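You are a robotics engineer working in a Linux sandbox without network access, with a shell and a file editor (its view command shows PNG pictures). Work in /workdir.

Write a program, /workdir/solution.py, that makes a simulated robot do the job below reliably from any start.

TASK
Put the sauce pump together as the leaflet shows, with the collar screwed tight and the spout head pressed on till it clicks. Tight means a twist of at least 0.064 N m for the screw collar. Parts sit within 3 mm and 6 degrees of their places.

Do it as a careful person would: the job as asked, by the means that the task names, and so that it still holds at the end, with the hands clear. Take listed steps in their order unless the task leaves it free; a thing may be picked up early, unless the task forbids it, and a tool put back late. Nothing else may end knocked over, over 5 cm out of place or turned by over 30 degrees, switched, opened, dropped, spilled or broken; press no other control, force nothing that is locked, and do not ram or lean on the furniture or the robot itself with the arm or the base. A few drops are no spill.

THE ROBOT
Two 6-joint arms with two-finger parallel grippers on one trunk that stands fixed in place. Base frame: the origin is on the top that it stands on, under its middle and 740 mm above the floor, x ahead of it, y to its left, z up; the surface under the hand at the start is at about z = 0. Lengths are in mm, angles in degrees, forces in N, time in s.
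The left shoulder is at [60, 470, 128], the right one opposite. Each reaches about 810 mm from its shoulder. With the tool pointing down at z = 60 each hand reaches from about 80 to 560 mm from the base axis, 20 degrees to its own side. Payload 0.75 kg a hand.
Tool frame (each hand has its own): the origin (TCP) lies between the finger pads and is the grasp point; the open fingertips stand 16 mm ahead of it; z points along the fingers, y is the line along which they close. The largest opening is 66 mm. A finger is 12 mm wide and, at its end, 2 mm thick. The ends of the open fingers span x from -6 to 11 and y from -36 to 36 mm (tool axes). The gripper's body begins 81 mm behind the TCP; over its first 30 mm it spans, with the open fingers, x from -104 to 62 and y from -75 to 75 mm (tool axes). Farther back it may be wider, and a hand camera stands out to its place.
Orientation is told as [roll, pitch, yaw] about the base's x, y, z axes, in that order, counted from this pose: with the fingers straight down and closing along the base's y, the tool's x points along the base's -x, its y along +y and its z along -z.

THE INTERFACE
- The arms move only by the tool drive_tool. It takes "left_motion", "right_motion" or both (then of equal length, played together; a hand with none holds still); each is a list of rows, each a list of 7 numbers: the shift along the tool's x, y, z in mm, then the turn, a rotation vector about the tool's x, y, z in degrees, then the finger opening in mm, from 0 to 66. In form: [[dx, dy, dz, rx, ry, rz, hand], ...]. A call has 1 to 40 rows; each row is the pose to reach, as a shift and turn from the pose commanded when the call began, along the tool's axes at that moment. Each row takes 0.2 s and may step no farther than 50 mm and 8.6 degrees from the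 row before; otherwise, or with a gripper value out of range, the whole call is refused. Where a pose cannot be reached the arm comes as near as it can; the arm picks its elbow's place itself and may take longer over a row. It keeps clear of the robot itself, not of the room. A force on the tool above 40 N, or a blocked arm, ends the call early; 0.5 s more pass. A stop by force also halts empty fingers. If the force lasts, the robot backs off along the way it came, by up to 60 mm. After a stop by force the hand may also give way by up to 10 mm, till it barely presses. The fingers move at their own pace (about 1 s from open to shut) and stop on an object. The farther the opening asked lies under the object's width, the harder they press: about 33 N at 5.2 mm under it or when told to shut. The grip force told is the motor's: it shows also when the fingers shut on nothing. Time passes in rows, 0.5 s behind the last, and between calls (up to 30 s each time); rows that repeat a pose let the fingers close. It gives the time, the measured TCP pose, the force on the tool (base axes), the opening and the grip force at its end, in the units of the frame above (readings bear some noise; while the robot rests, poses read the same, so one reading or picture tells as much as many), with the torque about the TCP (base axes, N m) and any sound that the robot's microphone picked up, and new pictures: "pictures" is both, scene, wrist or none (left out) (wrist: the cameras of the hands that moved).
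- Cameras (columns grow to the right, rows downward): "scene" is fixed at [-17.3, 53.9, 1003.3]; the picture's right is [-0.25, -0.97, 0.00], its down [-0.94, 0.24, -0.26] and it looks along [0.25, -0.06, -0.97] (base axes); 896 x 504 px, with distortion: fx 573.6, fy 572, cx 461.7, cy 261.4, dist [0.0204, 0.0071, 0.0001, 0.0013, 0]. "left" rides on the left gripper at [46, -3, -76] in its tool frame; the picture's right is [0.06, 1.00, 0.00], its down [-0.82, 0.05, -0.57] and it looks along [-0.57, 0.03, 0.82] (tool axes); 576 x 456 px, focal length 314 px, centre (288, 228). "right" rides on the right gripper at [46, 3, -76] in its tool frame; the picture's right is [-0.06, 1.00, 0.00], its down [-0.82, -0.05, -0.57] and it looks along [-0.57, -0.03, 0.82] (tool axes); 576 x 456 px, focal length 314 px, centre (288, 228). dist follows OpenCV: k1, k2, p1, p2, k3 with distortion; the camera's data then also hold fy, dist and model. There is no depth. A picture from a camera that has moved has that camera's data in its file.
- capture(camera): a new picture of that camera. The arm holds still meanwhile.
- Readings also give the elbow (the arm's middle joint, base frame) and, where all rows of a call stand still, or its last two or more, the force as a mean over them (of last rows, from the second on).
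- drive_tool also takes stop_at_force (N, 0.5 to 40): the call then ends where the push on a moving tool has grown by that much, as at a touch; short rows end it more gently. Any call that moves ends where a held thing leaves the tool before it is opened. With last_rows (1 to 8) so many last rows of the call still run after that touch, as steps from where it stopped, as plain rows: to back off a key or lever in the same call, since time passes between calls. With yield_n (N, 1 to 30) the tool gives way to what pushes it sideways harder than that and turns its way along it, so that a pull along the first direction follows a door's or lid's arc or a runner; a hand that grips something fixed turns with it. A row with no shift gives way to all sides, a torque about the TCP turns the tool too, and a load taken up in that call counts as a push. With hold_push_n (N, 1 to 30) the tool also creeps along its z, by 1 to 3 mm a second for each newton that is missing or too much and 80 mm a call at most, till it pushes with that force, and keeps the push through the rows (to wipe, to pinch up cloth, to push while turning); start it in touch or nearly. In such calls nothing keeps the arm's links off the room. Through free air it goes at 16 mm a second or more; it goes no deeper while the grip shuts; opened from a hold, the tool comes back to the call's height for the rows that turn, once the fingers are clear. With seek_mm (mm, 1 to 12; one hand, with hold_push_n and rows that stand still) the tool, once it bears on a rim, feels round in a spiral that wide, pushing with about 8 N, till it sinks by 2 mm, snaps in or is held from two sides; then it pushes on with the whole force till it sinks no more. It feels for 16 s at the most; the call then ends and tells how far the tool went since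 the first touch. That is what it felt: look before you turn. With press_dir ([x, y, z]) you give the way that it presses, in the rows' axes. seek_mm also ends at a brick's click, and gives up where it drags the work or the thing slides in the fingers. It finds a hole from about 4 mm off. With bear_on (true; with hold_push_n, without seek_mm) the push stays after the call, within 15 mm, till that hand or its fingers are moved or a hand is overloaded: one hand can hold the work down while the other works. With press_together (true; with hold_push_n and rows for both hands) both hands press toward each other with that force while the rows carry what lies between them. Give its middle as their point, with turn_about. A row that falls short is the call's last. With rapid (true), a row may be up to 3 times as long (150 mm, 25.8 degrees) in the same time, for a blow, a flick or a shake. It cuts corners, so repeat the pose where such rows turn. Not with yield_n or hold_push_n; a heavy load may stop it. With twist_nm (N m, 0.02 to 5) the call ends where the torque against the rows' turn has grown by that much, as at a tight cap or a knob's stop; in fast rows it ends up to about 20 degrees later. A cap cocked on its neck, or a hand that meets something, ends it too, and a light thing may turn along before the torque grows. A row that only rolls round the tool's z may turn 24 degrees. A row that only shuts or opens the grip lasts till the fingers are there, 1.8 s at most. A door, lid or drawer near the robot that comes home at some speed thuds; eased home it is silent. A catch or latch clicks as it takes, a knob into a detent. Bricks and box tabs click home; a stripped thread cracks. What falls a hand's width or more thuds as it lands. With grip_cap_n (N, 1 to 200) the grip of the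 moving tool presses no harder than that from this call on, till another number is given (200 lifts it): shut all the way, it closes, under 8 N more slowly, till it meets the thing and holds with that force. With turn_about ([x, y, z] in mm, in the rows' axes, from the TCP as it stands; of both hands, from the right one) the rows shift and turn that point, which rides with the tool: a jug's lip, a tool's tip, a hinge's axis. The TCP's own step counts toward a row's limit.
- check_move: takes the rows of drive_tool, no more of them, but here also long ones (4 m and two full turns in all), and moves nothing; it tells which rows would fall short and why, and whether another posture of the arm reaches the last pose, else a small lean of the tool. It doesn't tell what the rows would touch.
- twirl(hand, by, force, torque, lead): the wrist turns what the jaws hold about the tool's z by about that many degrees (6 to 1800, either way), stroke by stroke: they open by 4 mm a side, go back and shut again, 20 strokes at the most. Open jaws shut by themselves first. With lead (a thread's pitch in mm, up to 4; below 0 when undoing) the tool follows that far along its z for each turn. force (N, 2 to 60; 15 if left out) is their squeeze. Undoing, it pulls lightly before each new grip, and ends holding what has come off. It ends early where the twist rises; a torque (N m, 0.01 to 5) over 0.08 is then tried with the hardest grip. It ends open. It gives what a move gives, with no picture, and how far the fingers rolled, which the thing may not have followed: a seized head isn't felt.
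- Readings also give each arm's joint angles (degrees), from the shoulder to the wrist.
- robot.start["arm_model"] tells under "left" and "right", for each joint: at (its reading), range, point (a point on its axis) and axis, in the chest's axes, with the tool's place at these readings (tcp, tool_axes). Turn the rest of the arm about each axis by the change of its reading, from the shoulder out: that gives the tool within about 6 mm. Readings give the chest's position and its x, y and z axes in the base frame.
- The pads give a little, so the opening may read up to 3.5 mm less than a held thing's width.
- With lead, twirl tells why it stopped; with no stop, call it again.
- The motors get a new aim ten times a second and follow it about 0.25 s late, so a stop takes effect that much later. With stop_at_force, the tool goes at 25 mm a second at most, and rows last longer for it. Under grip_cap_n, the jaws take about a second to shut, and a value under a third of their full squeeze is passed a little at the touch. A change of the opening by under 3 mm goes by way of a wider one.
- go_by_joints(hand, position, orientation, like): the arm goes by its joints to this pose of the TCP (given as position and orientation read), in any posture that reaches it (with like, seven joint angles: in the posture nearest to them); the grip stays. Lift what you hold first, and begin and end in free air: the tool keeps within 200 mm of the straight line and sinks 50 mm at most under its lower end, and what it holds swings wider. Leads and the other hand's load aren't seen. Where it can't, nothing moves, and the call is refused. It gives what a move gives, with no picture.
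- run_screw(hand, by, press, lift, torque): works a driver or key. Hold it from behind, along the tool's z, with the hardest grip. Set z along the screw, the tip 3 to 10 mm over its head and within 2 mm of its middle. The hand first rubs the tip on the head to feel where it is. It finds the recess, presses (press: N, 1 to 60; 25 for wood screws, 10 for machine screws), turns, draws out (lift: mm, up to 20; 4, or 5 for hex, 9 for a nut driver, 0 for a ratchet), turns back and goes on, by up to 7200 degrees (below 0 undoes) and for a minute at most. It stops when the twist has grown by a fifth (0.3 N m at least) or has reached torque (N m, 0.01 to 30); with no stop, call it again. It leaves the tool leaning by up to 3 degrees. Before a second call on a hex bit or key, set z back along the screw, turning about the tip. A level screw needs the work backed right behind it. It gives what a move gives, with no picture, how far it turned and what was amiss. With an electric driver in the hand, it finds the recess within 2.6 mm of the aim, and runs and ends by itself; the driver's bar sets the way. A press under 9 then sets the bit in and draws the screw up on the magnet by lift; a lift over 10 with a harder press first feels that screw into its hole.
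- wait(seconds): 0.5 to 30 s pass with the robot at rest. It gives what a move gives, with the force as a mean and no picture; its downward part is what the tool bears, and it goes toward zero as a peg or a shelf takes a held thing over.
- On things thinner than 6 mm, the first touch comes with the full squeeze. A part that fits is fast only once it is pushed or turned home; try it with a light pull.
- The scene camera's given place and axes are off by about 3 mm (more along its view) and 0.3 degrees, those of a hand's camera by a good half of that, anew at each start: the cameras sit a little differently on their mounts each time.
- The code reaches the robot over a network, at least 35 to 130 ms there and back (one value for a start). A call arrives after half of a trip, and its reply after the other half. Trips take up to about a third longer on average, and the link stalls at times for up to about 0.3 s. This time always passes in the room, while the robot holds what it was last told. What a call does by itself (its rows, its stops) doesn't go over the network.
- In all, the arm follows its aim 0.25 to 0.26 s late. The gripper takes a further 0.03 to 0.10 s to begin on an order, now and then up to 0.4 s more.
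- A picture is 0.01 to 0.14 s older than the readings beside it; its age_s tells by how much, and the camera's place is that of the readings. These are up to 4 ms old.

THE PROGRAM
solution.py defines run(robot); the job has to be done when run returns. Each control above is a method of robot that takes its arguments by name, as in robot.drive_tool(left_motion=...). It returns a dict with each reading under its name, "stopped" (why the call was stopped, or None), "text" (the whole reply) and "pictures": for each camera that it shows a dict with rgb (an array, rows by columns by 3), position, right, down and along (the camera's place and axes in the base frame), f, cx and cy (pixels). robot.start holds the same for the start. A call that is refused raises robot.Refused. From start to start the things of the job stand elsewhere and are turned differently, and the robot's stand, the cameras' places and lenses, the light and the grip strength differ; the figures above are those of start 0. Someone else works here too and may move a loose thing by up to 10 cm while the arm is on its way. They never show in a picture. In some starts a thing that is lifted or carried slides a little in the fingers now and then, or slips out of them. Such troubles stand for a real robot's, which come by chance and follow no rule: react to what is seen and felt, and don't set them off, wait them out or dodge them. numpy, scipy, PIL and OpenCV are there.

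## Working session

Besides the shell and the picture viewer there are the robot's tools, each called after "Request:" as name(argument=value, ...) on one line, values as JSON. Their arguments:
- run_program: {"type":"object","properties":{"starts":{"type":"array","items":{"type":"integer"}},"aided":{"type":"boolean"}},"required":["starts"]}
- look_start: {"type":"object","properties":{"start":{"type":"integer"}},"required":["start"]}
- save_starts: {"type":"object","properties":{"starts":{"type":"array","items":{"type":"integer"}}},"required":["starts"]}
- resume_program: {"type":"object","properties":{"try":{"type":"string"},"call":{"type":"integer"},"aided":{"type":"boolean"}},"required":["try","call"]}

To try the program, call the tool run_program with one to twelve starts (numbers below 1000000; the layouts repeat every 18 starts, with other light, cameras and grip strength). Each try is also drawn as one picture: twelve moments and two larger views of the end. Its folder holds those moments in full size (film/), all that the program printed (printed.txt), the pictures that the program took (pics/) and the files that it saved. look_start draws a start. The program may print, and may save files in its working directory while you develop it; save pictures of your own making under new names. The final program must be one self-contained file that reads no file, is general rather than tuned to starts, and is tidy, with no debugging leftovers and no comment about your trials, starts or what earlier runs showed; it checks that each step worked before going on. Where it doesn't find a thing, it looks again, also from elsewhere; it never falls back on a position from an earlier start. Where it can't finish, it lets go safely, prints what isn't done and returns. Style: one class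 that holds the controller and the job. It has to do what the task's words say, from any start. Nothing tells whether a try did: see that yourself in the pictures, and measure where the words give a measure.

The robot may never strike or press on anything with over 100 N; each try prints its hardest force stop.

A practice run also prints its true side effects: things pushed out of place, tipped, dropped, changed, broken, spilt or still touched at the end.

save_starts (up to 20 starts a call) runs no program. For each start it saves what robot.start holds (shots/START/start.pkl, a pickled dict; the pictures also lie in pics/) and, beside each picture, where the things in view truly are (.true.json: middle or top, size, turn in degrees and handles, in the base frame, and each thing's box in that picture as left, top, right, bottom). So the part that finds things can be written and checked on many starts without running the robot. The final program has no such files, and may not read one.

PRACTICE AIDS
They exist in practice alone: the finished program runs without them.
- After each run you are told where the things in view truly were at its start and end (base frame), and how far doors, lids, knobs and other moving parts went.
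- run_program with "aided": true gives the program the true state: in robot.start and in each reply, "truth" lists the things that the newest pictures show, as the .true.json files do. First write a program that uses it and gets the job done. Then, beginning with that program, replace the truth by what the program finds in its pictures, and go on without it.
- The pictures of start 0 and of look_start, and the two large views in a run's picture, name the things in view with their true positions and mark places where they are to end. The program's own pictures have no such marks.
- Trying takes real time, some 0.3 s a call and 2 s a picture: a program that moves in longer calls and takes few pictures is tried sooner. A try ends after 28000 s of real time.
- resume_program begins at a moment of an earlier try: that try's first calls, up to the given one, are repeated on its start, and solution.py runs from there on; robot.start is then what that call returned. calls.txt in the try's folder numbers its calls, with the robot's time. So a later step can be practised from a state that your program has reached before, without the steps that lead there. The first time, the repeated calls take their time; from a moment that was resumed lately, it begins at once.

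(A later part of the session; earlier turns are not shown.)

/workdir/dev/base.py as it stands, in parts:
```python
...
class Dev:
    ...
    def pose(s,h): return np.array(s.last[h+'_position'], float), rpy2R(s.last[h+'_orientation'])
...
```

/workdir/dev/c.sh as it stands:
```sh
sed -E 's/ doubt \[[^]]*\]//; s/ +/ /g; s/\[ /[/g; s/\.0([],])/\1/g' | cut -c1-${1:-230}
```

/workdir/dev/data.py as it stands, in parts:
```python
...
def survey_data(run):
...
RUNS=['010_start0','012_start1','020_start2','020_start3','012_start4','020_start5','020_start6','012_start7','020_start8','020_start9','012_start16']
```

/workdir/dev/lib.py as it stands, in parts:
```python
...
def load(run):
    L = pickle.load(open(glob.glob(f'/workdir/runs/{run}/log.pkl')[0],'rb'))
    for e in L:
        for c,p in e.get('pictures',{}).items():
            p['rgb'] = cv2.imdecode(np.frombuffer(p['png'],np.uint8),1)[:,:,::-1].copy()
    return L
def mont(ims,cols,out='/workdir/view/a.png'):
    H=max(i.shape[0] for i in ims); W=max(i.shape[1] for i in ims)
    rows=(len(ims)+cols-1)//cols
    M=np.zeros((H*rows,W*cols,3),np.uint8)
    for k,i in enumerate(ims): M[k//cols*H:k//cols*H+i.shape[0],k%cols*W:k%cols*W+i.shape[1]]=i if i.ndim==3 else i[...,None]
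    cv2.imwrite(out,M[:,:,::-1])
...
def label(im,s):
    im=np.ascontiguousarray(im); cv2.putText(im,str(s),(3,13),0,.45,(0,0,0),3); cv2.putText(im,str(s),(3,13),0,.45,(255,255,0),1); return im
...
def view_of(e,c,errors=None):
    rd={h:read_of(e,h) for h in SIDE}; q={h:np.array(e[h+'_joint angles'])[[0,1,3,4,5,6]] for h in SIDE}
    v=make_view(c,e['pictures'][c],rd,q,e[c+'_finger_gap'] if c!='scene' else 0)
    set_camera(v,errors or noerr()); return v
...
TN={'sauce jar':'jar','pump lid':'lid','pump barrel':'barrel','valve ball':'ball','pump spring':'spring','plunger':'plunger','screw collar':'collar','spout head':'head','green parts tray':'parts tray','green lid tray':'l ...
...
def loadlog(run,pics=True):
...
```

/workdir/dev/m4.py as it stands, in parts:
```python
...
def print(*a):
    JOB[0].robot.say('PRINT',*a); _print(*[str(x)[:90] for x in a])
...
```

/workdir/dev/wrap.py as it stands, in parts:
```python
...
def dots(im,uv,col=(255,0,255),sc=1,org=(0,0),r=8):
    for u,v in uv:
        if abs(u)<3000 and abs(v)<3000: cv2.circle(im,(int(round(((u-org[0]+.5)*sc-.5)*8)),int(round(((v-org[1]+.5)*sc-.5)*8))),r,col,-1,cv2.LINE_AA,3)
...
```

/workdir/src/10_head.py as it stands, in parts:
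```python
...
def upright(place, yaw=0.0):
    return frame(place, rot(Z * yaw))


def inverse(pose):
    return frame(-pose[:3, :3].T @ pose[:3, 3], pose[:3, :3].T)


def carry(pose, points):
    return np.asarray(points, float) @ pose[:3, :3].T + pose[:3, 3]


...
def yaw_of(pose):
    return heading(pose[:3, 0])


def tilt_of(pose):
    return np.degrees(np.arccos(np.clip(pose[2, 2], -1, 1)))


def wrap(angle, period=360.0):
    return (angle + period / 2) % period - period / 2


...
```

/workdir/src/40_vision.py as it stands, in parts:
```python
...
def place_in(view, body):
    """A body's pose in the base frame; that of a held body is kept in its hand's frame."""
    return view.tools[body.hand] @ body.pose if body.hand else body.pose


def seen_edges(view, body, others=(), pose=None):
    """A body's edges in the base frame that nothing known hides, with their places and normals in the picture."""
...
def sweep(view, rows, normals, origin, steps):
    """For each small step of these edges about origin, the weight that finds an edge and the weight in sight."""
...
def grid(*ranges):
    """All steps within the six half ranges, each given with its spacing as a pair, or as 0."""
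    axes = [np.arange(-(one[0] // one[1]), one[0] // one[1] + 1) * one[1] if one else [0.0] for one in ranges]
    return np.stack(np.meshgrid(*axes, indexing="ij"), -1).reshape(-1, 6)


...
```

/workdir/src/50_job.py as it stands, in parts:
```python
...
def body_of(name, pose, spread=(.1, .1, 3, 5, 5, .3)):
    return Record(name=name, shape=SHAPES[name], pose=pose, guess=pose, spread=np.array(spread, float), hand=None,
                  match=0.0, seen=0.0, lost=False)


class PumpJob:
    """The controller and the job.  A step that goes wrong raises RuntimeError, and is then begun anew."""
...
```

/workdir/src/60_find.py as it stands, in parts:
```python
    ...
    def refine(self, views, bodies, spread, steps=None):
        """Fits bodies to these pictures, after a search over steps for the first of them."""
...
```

View /workdir/view/a.png

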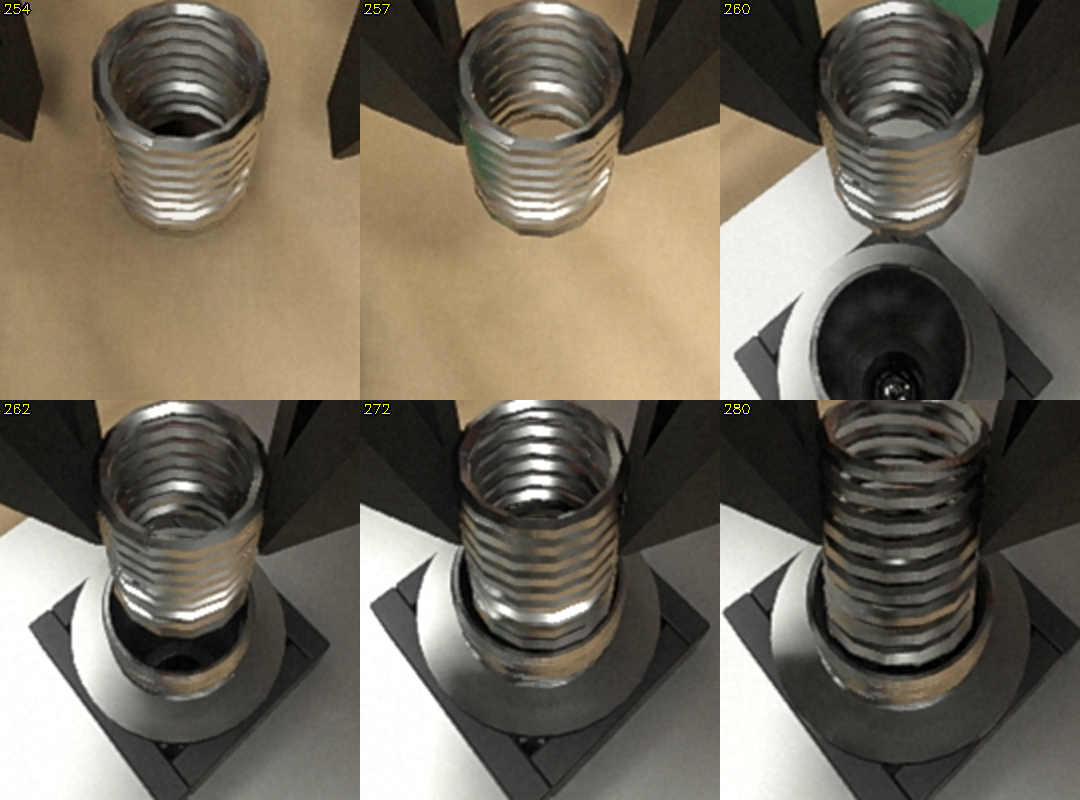

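```bash
cd /workdir && cat dev/d2.py dev/data.py; cat > dev/h1.py <<'EOF'
exec(open('/workdir/dev/lib.py').read())
L=loadlog('023_start14',False)
d,t=pickle.load(open('/workdir/runs/023_start14/ck_ball.pkl','rb')); err=d['errors']
def V(n):
    e=L[n]; c=list(e['pictures'])[0]; p=e['pictures'][c]; p['rgb']=cv2.imdecode(np.frombuffer(p['png'],np.uint8),1)[:,:,::-1].copy()
    return view_of(e,c,err),{TN.get(t['name']):t for t in e['truth']}
if __name__=='__main__':
    ims=[]
    for n in (230,254,280,360):
        while not L[n]['pictures']: n+=1
        v,T=V(n); print(n,T.get('spring'))
        ims.append(label(cv2.resize(v.rgb[90:250,225:355][::-1,::-1],None,fx=4,fy=4,interpolation=cv2.INTER_CUBIC),n))
    mont(ims[:3],3)
EOF
OMP_NUM_THREADS=1 python dev/h1.py
```

```text
exec(open('/workdir/dev/data.py').read())
def job_of(D):
    j=PumpJob.__new__(PumpJob); j.errors=D.errors; j.things={}; j.fixtures={'stand':body_of('stand',frame())}; j.built=['jar']; return j
if __name__=='__main__':
  for run in RUNS[int(sys.argv[1])::2]:
    D=survey_data(run); T=D.things; j=job_of(D); print(run,end=' '); sc=[v for v in D.views if v.name=='scene']; t=time.time()
    lf=D.truth['sauce pump leaflet']; T['leaflet']=body_of('leaflet',upright([lf['centre'][0]-27,lf['centre'][1],0],lf['yaw']+90))
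    for n in ('jar','lid','lid tray','parts tray','leaflet','collar','head','barrel','plunger','spring','ball'):
        small=n in PINCHES and n!='lid'
        t0=time.time(); C=j.scan(D.views if small or n=='leaflet' else sc,n,*([T['lid'].pose[:2,3]+[[-50],[60]]] if n=='lid tray' else [np.array([[450,-200],[750,300]])] if n=='leaflet' else [])); b=C[0]; d=length(b.pose[:2,3]-T[n].pose[:2,3]); dy=wrap(yaw_of(b.pose)-yaw_of(T[n].pose),360 if n=='head' else 180)*(n=='head' or not small)
        print(f"{n[:3]+n[-1]}{'' if d<4 and abs(dy)<4 and (tilt_of(b.pose)<10 or n=='leaflet') else '!!%.0f,%.0f,%.0f'%(d,dy,tilt_of(b.pose))} {100*b.match:.0f}/{100*max([c.match for c in C[1:] if length(c.pose[:2,3]-b.pose[:2,3])>10]+[0]):.0f} s{b.seen:.0f} t{time.time()-t0:.0f}",end=' | ')
        (j.fixtures if n=='leaflet' else j.things)[n]=b if small else T[n]
    print('t%.0f'%(time.time()-t))
exec(open('/workdir/dev/lib.py').read())
for _f in sorted(glob.glob('/workdir/src/5*.py')): exec(compile(open(_f).read()+''.join(open(g).read() for g in sorted(glob.glob('/workdir/src/[6-8]*.py'))),'job','exec'))
def survey_data(run):
    d,t=pickle.load(open(glob.glob(f'/workdir/runs/{run}/ck_cal.pkl')[0],'rb'))
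    n=[int(l.split()[0]) for l in open(glob.glob(f'/workdir/runs/{run}/dev.txt')[0]) if 'CHECKPOINT cal' in l][0]
    f=open(glob.glob(f'/workdir/runs/{run}/log.pkl')[0],'rb'); V=[]; last=None
    for k in range(n+1):
        e=pickle.load(f)
        if 'left_position' in e: last=e
        for c,p in e['pictures'].items():
            if k==0: continue
            p['rgb']=cv2.imdecode(np.frombuffer(p['png'],np.uint8),1)[:,:,::-1].copy(); V.append(view_of({**last,'pictures':e['pictures']},c,d['errors']))
    for b in d['things'].values(): b.shape=SHAPES[b.name]; b.lost=False
    return Record(views=V,errors=d['errors'],things=d['things'],truth=t,run=run)
RUNS=['010_start0','012_start1','020_start2','020_start3','012_start4','020_start5','020_start6','012_start7','020_start8','020_start9','012_start16']
230 {'name': 'pump spring', 'centre': [409.0, -60.0, 22.0], 'size': [25.0, 24.0, 36.0], 'yaw': 32.0, 'tilt': 0, 'foot_top_z': [4.0, 40.0]}
254 {'name': 'pump spring', 'centre': [127.0, -40.0, 18.0], 'size': [25.0, 24.0, 36.0], 'yaw': 31.0, 'tilt': 0, 'foot_top_z': [0.0, 36.0]}
280 {'name': 'pump spring', 'centre': [261.0, 98.0, 139.0], 'size': [25.0, 24.0, 36.0], 'yaw': 122.0, 'tilt': 24, 'foot_top_z': [117.0, 161.0]}
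360 {'name': 'pump spring', 'centre': [261.0, 99.0, 137.0], 'size': [25.0, 24.0, 36.0], 'yaw': 130.0, 'tilt': 28, 'foot_top_z': [115.0, 159.0]}
```

View /workdir/view/a.png

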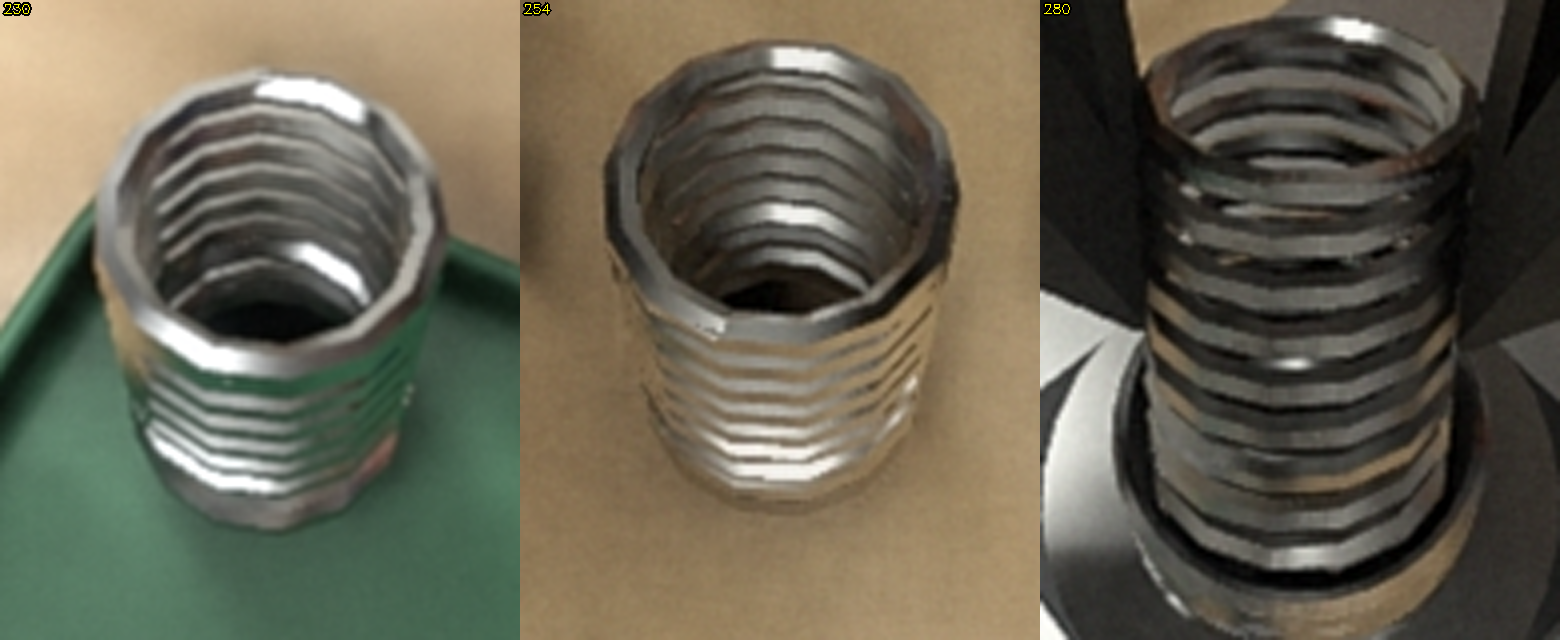

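```bash
cd /workdir && cat > dev/h2.py <<'EOF'
exec(open('/workdir/dev/h1.py').read().split("if __name__")[0])
for _f in sorted(glob.glob('/workdir/src/5*.py')): exec(compile(open(_f).read()+''.join(open(g).read() for g in sorted(glob.glob('/workdir/src/[6-8]*.py'))),'job','exec'))
j=PumpJob.__new__(PumpJob); j.errors=err; j.things={}; j.fixtures={}; j.built=['jar']
ims=[]
for n in (230,254,257,260,262,272,280):
    v,T=V(n); t=T['spring']; b=body_of('spring',upright([t['centre'][0]+3.2,t['centre'][1]-.3,t['centre'][2]-18+(n>254)*1.0],0))
    if n>254:
        b.hand=v.name; b.pose=inverse(v.tools[v.name])@b.pose
    j.refine([v],[b],(.1,.1,.1,3,3,1) if n<=254 else (.7,6,.1,2,.5,2),grid(0,(30,3) if n>254 else 0,0,(4,1),(3,1),0))
    w=place_in(v,b); print(n,t['centre'],t['tilt'],'fit',carry(w,18*Z).round(1),'tilt %.1f m%.2f'%(tilt_of(w),b.match),'in',carry(inverse(v.tools[v.name])@w,[[0,0,0],[0,0,27]]).round(1).ravel())
    im=cv2.resize(v.rgb[80:250,220:360],None,fx=2.5,fy=2.5,interpolation=cv2.INTER_CUBIC)
    rows,pl,_=seen_edges(v,b,()); dots(im,pl[rows[:,10]==0],(255,0,255),2.5,(220,80),10)
    ims.append(label(im[::-1,::-1],n))
mont(ims,4)
EOF
OMP_NUM_THREADS=1 python dev/h2.py
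```

```text
230 [409.0, -60.0, 22.0] 0 fit [414.2 -59.2  21. ] tilt 0.0 m0.42 in [ 2.3 -0.7 38.5  2.3 -0.7 11.5]
254 [127.0, -40.0, 18.0] 0 fit [129.5 -40.2  20.1] tilt 0.0 m0.46 in [ 4.6  0.2 33.5  4.6  0.2  6.5]
257 [126.0, -40.0, 47.0] 0 fit [128.1 -41.2  47. ] tilt 1.5 m0.42 in [ 3.1  1.  34.8  3.8  0.8  7.8]
260 [275.0, 80.0, 170.0] 0 fit [278.3  79.  171.4] tilt 3.1 m0.45 in [ 3.2 -0.4 33.5  4.5 -0.5  6.5]
262 [258.0, 99.0, 162.0] 0 fit [261.8  99.1 164. ] tilt 2.7 m0.52 in [ 3.4  0.2 32.7  4.4  0.1  5.7]
272 [259.0, 99.0, 143.0] 6 fit [258.4 102.5 142.1] tilt 18.5 m0.42 in [ 4.9 -0.3 34.5 13.1 -0.5  8.8]
280 [261.0, 98.0, 139.0] 24 fit [259.2 103.9 138.2] tilt 20.2 m0.38 in [ 7.3 -0.  32.5 16.1 -0.   7. ]
```

View /workdir/view/a.png

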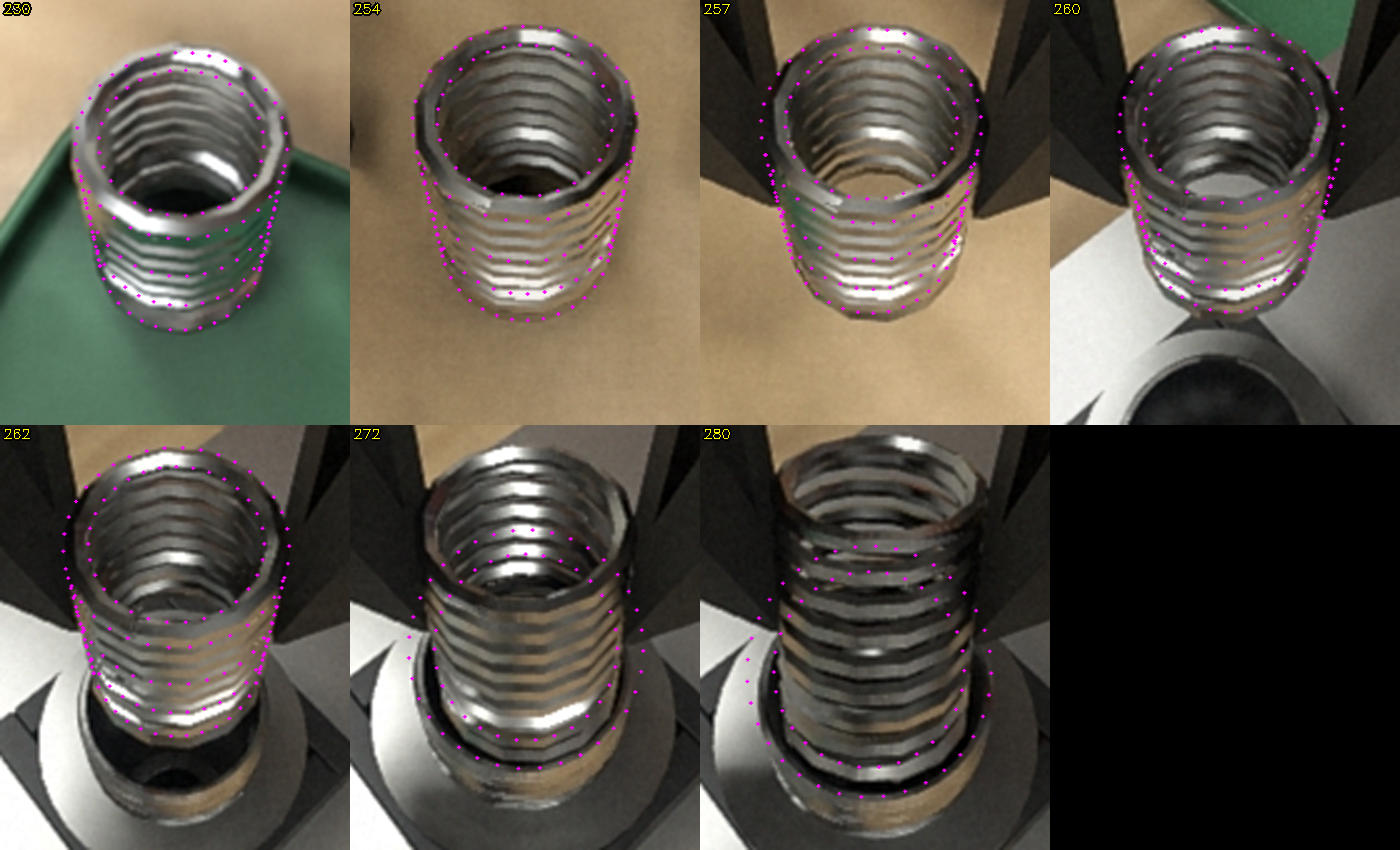

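```bash
cd /workdir && cat > dev/h3.py <<'EOF'
exec(open('/workdir/dev/data.py').read())
ims=[]
for run in ['023_start14','023_start10']+RUNS:
    D=survey_data(run); jar=D.things['jar']; V=D.views[:19] if run!='023_start14' else D.views[:22]
    jar.pose=upright(jar.pose[:3,3],yaw_of(jar.pose)+180*(abs(wrap(yaw_of(jar.pose)-D.truth['jar']['yaw']))>90))
    out=[]
    for turn in (0,180):
        s=body_of('label',jar.pose@upright(0*Z,turn)); tot=np.zeros(2); best=(0,None)
        for v in V:
            rows,pl,n=seen_edges(v,s,[jar]); r=sweep(v,rows,n,0,np.zeros((1,6)))[:,0]; tot+=r
            if r[1]>best[0]: best=(r[1],v)
        out.append('%.0f/%.0f'%tuple(tot))
        if turn==0 and best[1] is not None:
            v=best[1]; rows,pl,n=seen_edges(v,s,[jar]); c=pl.mean(0).astype(int); im=dots(v.rgb.copy(),pl,(0,255,255),1,(0,0),5)
            ims.append(label(cv2.resize(cv2.warpAffine(im,np.array([[1.,0,60-c[0]],[0,1,60-c[1]]]),(120,120))[::-1,::-1],None,fx=1.7,fy=1.7),run[4:]))
    print(run,len(V),out)
mont(ims,7)
EOF
OMP_NUM_THREADS=1 python dev/h3.py
```

```text
023_start14 22 ['32/179', '0/324']
023_start10 19 ['92/135', '0/210']
010_start0 13 ['31/66', '0/185']
012_start1 13 ['31/126', '0/66']
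020_start2 13 ['188/280', '0/116']
020_start3 13 ['33/74', '0/0']
012_start4 13 ['78/170', '0/158']
020_start5 13 ['111/182', '0/112']
020_start6 13 ['62/143', '0/191']
012_start7 13 ['0/66', '0/133']
020_start8 13 ['40/75', '0/240']
020_start9 13 ['11/108', '0/161']
012_start16 13 ['30/123', '0/0']
```

View /workdir/view/a.png

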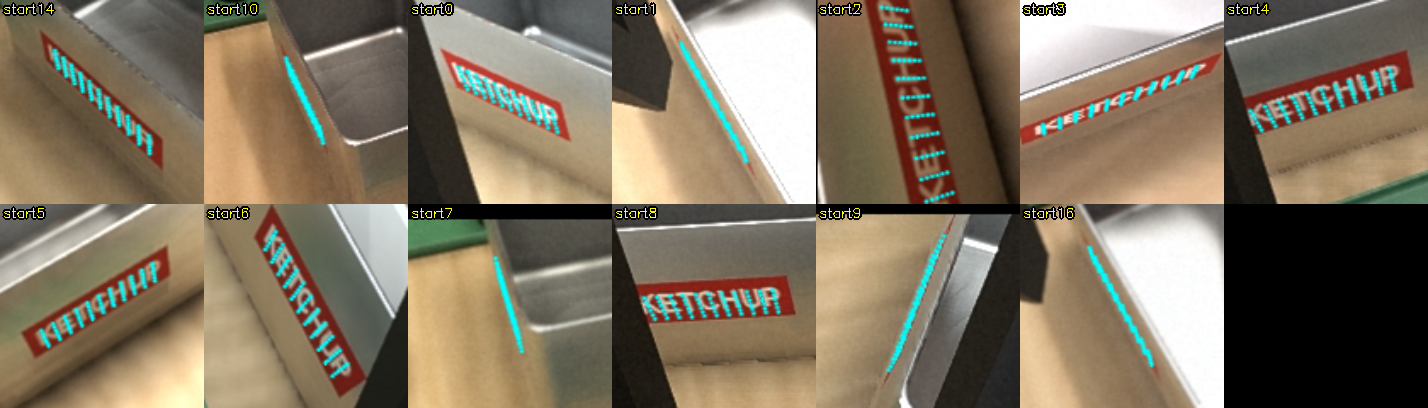

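```bash
cd /workdir && grep -l -i "snap" runs/*/dev.txt; for r in 017_start4 018_start4 019_start2 019_start5; do echo == $r; grep -i -E "lower|snap|twirl|screw_on|PRINT|DONE" runs/$r/dev.txt | bash dev/c.sh 150 | tail -14; done
```

```text
runs/012_start1/dev.txt
runs/018_start4/dev.txt
runs/020_start2/dev.txt
runs/020_start5/dev.txt
== 017_start4
45 lower 12 [0.04 -0.04 0.09 -0.08 0.51 -0.71] F[0.7 -0.7 1.8] M[0.16 0.08 -0.04] gap32.4 g33.5 head:[314, 189, 194] z[177, 211] yaw-179.0 tilt0
46 lower 8 [0.25 0.05 0.09 -0.37 0.92 -1.43] F[1.1 -1.1 7.7] M[0.2 0.07 -0.04] gap32.4 g33.2 head:[315, 188, 190] z[174, 207] yaw-179.0 tilt0
47 lower 4 [0.71 0.43 0.1 -1.17 1.7 -5.49] F[3. -2.9 14.7] M[0.17 0.11 -0.04] gap32.4 g32.9 head:[316, 187, 190] z[173, 207] yaw-179.0 tilt1
48 lower 0 [1.05 0.81 0.1 -1.17 1.79 -9.45] F[2. -3.1 17.5] M[0.21 0.11 -0.01] gap32.4 g32.9 head:[316, 187, 190] z[173, 207] yaw-179.0 tilt1
49 lower -4 [1.45 1.13 0.11 -1.26 1.91 -13.54] F[2.3 -0.9 21. ] M[0.24 0.13 -0.01] gap32.4 g33.3 head:[316, 187, 190] z[172, 208] yaw-179.0 tilt2
50 lower -8 [1.78 1.37 0.21 -1.57 2.2 -17.39] F[0.7 -1.3 26.6] M[0.28 0.16 0. ] gap32.4 g32.9 head:[316, 186, 190] z[172, 208] yaw-179.0 tilt2
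51 lower -12 [2.33 1.69 0.32 -0.53 3.81 -20.58] F[0.8 -2.7 29.7] M[0.31 0.18 0.01] gap32.4 g32.9 head:[315, 185, 191] z[172, 210] yaw-179.0 tilt5
52 lower -16 [1.88 1.15 0.62 1.83 4.77 -14.88] F[-1. -0.9 22.2] M[0.1 0.11 0. ] gap32.8 g33.1 head:[312, 184, 188] z[158, 217] yaw-179.0 tilt18
53 lower -20 [2.22 1.39 0.62 1.53 5.26 -18.85] F[0.4 -1.4 29.7] M[0.13 0.25 -0.02] gap32.8 g33.7 head:[313, 184, 187] z[158, 216] yaw-179.0 tilt18
54 lower -24 [2.56 1.62 0.52 1.57 5.76 -22.7 ] F[-1.1 -0.5 31.9] M[0.15 0.27 0.01] gap32.8 g33.5 head:[313, 184, 187] z[158, 216] yaw-179.0 tilt18
55 lower -28 [2.89 1.86 0.42 1.36 6.26 -26.26] F[-1.2 0.2 36.9] M[0.17 0.31 -0.02] gap32.8 g33.4 head:[313, 183, 186] z[158, 215] yaw-179.0 tilt18
56 lower -32 [3.25 1.81 0.41 2.36 6.26 -30.4 ] F[-2.6 1.3 1.2] M[-0.17 -0.06 -0.01] gap32.8 g33.4 head:[312, 183, 186] z[158, 215] yaw-179.0 tilt18
57 lower -36 [3.66 2.13 0.31 1.98 7.04 -33.85] F[-3. 3.4 1.4] M[-0.23 -0.06 0.03] gap32.8 g33.3 head:[312, 182, 186] z[158, 215] yaw-178.0 tilt17
58 lower -40 [3.99 2.36 0.41 1.29 7.03 -37.21] F[-2.3 2.2 2.6] M[-0.19 -0.01 -0.02] gap32.8 g33.0 head:[313, 182, 186] z[158, 214] yaw-179.0 tilt16
== 018_start4
15 lower -6 [0.03 0.32 0.23] F[2. -2. 4.6] M[0.09 0.16 -0.01] gap32.4 g32.7 head:[316, 191, 183] z[167, 200] yaw-179.0 tilt0 , 174] yaw44.0 tilt0
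17 lower -9 [-0.26 0.87 -1.19] F[2.7 -1.7 7.5] M[0.07 0.16 0.01] gap32.4 g32.9 head:[316, 191, 182] z[165, 198] yaw-179.0 tilt0 , 174] yaw44.0 tilt0
19 lower -12 [0.04 0.86 -1.39] F[1.2 -2.7 7.3] M[0.12 0.15 -0.02] gap32.4 g33.2 head:[316, 191, 179] z[162, 196] yaw-180.0 tilt0 , 174] yaw44.0 tilt0
20 >> drive_tool heard: snap
21 lower -15 [-0.34 0.97 -2.61] F[1.4 -1.8 7.7] M[0.08 0.14 0. ] gap32.4 g32.8 head:[316, 190, 177] z[160, 194] yaw-180.0 tilt0 , 174] yaw44.0 tilt0
23 lower -18 [-0.84 1.89 -4.67] F[3.6 -3.2 14. ] M[0.07 0.15 -0.01] gap32.4 g33.0 head:[317, 190, 176] z[159, 193] yaw-180.0 tilt1 , 174] yaw44.0 tilt
25 lower -21 [-0.75 1.87 -7.61] F[1.7 -2.1 17. ] M[0.12 0.21 -0.01] gap32.4 g33.1 head:[317, 190, 176] z[159, 193] yaw-180.0 tilt1 , 174] yaw44.0 tilt
27 lower -24 [-0.73 1.89 -10.47] F[0.9 -0.9 19.2] M[0.1 0.2 -0.01] gap32.4 g32.9 head:[317, 189, 176] z[158, 193] yaw-180.0 tilt1 , 174] yaw44.0 tilt1
29 lower -27 [-0.62 1.77 -13.43] F[0.3 -1.5 22.5] M[0.07 0.21 -0.04] gap32.4 g33.1 head:[317, 190, 175] z[157, 193] yaw-180.0 tilt2 , 174] yaw44.0 til
31 lower -30 [-0.71 1.97 -16.38] F[0.2 -1.1 26.6] M[0.15 0.19 0.02] gap32.4 g33.2 head:[317, 189, 175] z[157, 193] yaw-180.0 tilt2 , 174] yaw44.0 tilt
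33 lower -33 [-0.91 2.28 -19.33] F[0.9 0.5 31. ] M[0.15 0.28 -0.02] gap32.4 g33.3 head:[317, 189, 175] z[157, 193] yaw-180.0 tilt3 , 174] yaw44.0 tilt
35 lower -36 [-1.11 2.57 -22.26] F[-1. 1.3 34.3] M[0.23 0.35 -0.01] gap32.4 g33.4 head:[317, 189, 175] z[156, 193] yaw-180.0 tilt3 , 174] yaw44.0 tilt
37 lower -39 [-1.32 2.67 -25.13] F[-1. 0.8 38.8] M[0.18 0.3 -0.02] gap32.4 g33.2 head:[318, 188, 175] z[157, 193] yaw-180.0 tilt3 , 174] yaw44.0 tilt1
39 lower -42 [-1.11 2.47 -28.34] F[-1.2 2. 1.2] M[-0.02 -0.08 0.01] gap32.4 g33.3 head:[318, 188, 176] z[158, 193] yaw-180.0 tilt2 , 174] yaw44.0 tilt
== 019_start2
58 lower lid from 18.0 to 0.1 off [0.2 -1.4] F[0.5 -0.1 14.8] gap49.4
62 DONE lid:[298, 61, 92] z[77, 106] yaw0.0 tilt0 
82 lower barrel from 14.0 to -0.2 off [2.5 2.8] F[0.2 2.2 15.4] gap31.5
135 lower barrel from 92.0 to 2.4 off [0.9 -1.5] F[1. -2.6 13.4] gap30.8
141 DONE barrel:[299, 60, 75] z[24, 126] yaw-179.0 tilt0 
183 lower ball from 100.0 to 100.7 off [0.1 0.8] F[-0.3 0.6 0.7] gap14.1
193 lower ball from 107.6 to 91.0 off [-0.4 -0. ] F[6. 12.9 2.2] gap14.1
199 DONE ball:[299, 60, 36] z[26, 47] yaw2.0 tilt94 
== 019_start5
56 lower lid from 18.0 to 0.8 off [-0.5 -1.6] F[0.1 -1.1 13.7] gap49.4
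60 DONE lid:[291, 96, 92] z[77, 106] yaw7.0 tilt0 
84 lower barrel from 14.0 to 0.6 off [-1.2 2.1] F[0.4 1.1 16. ] gap31.5
135 lower barrel from 92.0 to -1.2 off [0.6 -1.3] F[1.4 -1.8 14. ] gap30.7
141 DONE barrel:[291, 96, 75] z[24, 126] yaw7.0 tilt0 
177 lower ball from 100.0 to 87.3 off [-1.3 0.5] F[4.5 8.1 1.6] gap14.3
183 DONE ball:[291, 96, 36] z[24, 48] yaw36.0 tilt23 
203 lower spring from 14.0 to -7.2 off [0.2 -1.4] F[-0.6 -1.6 2.1] gap22.9
```

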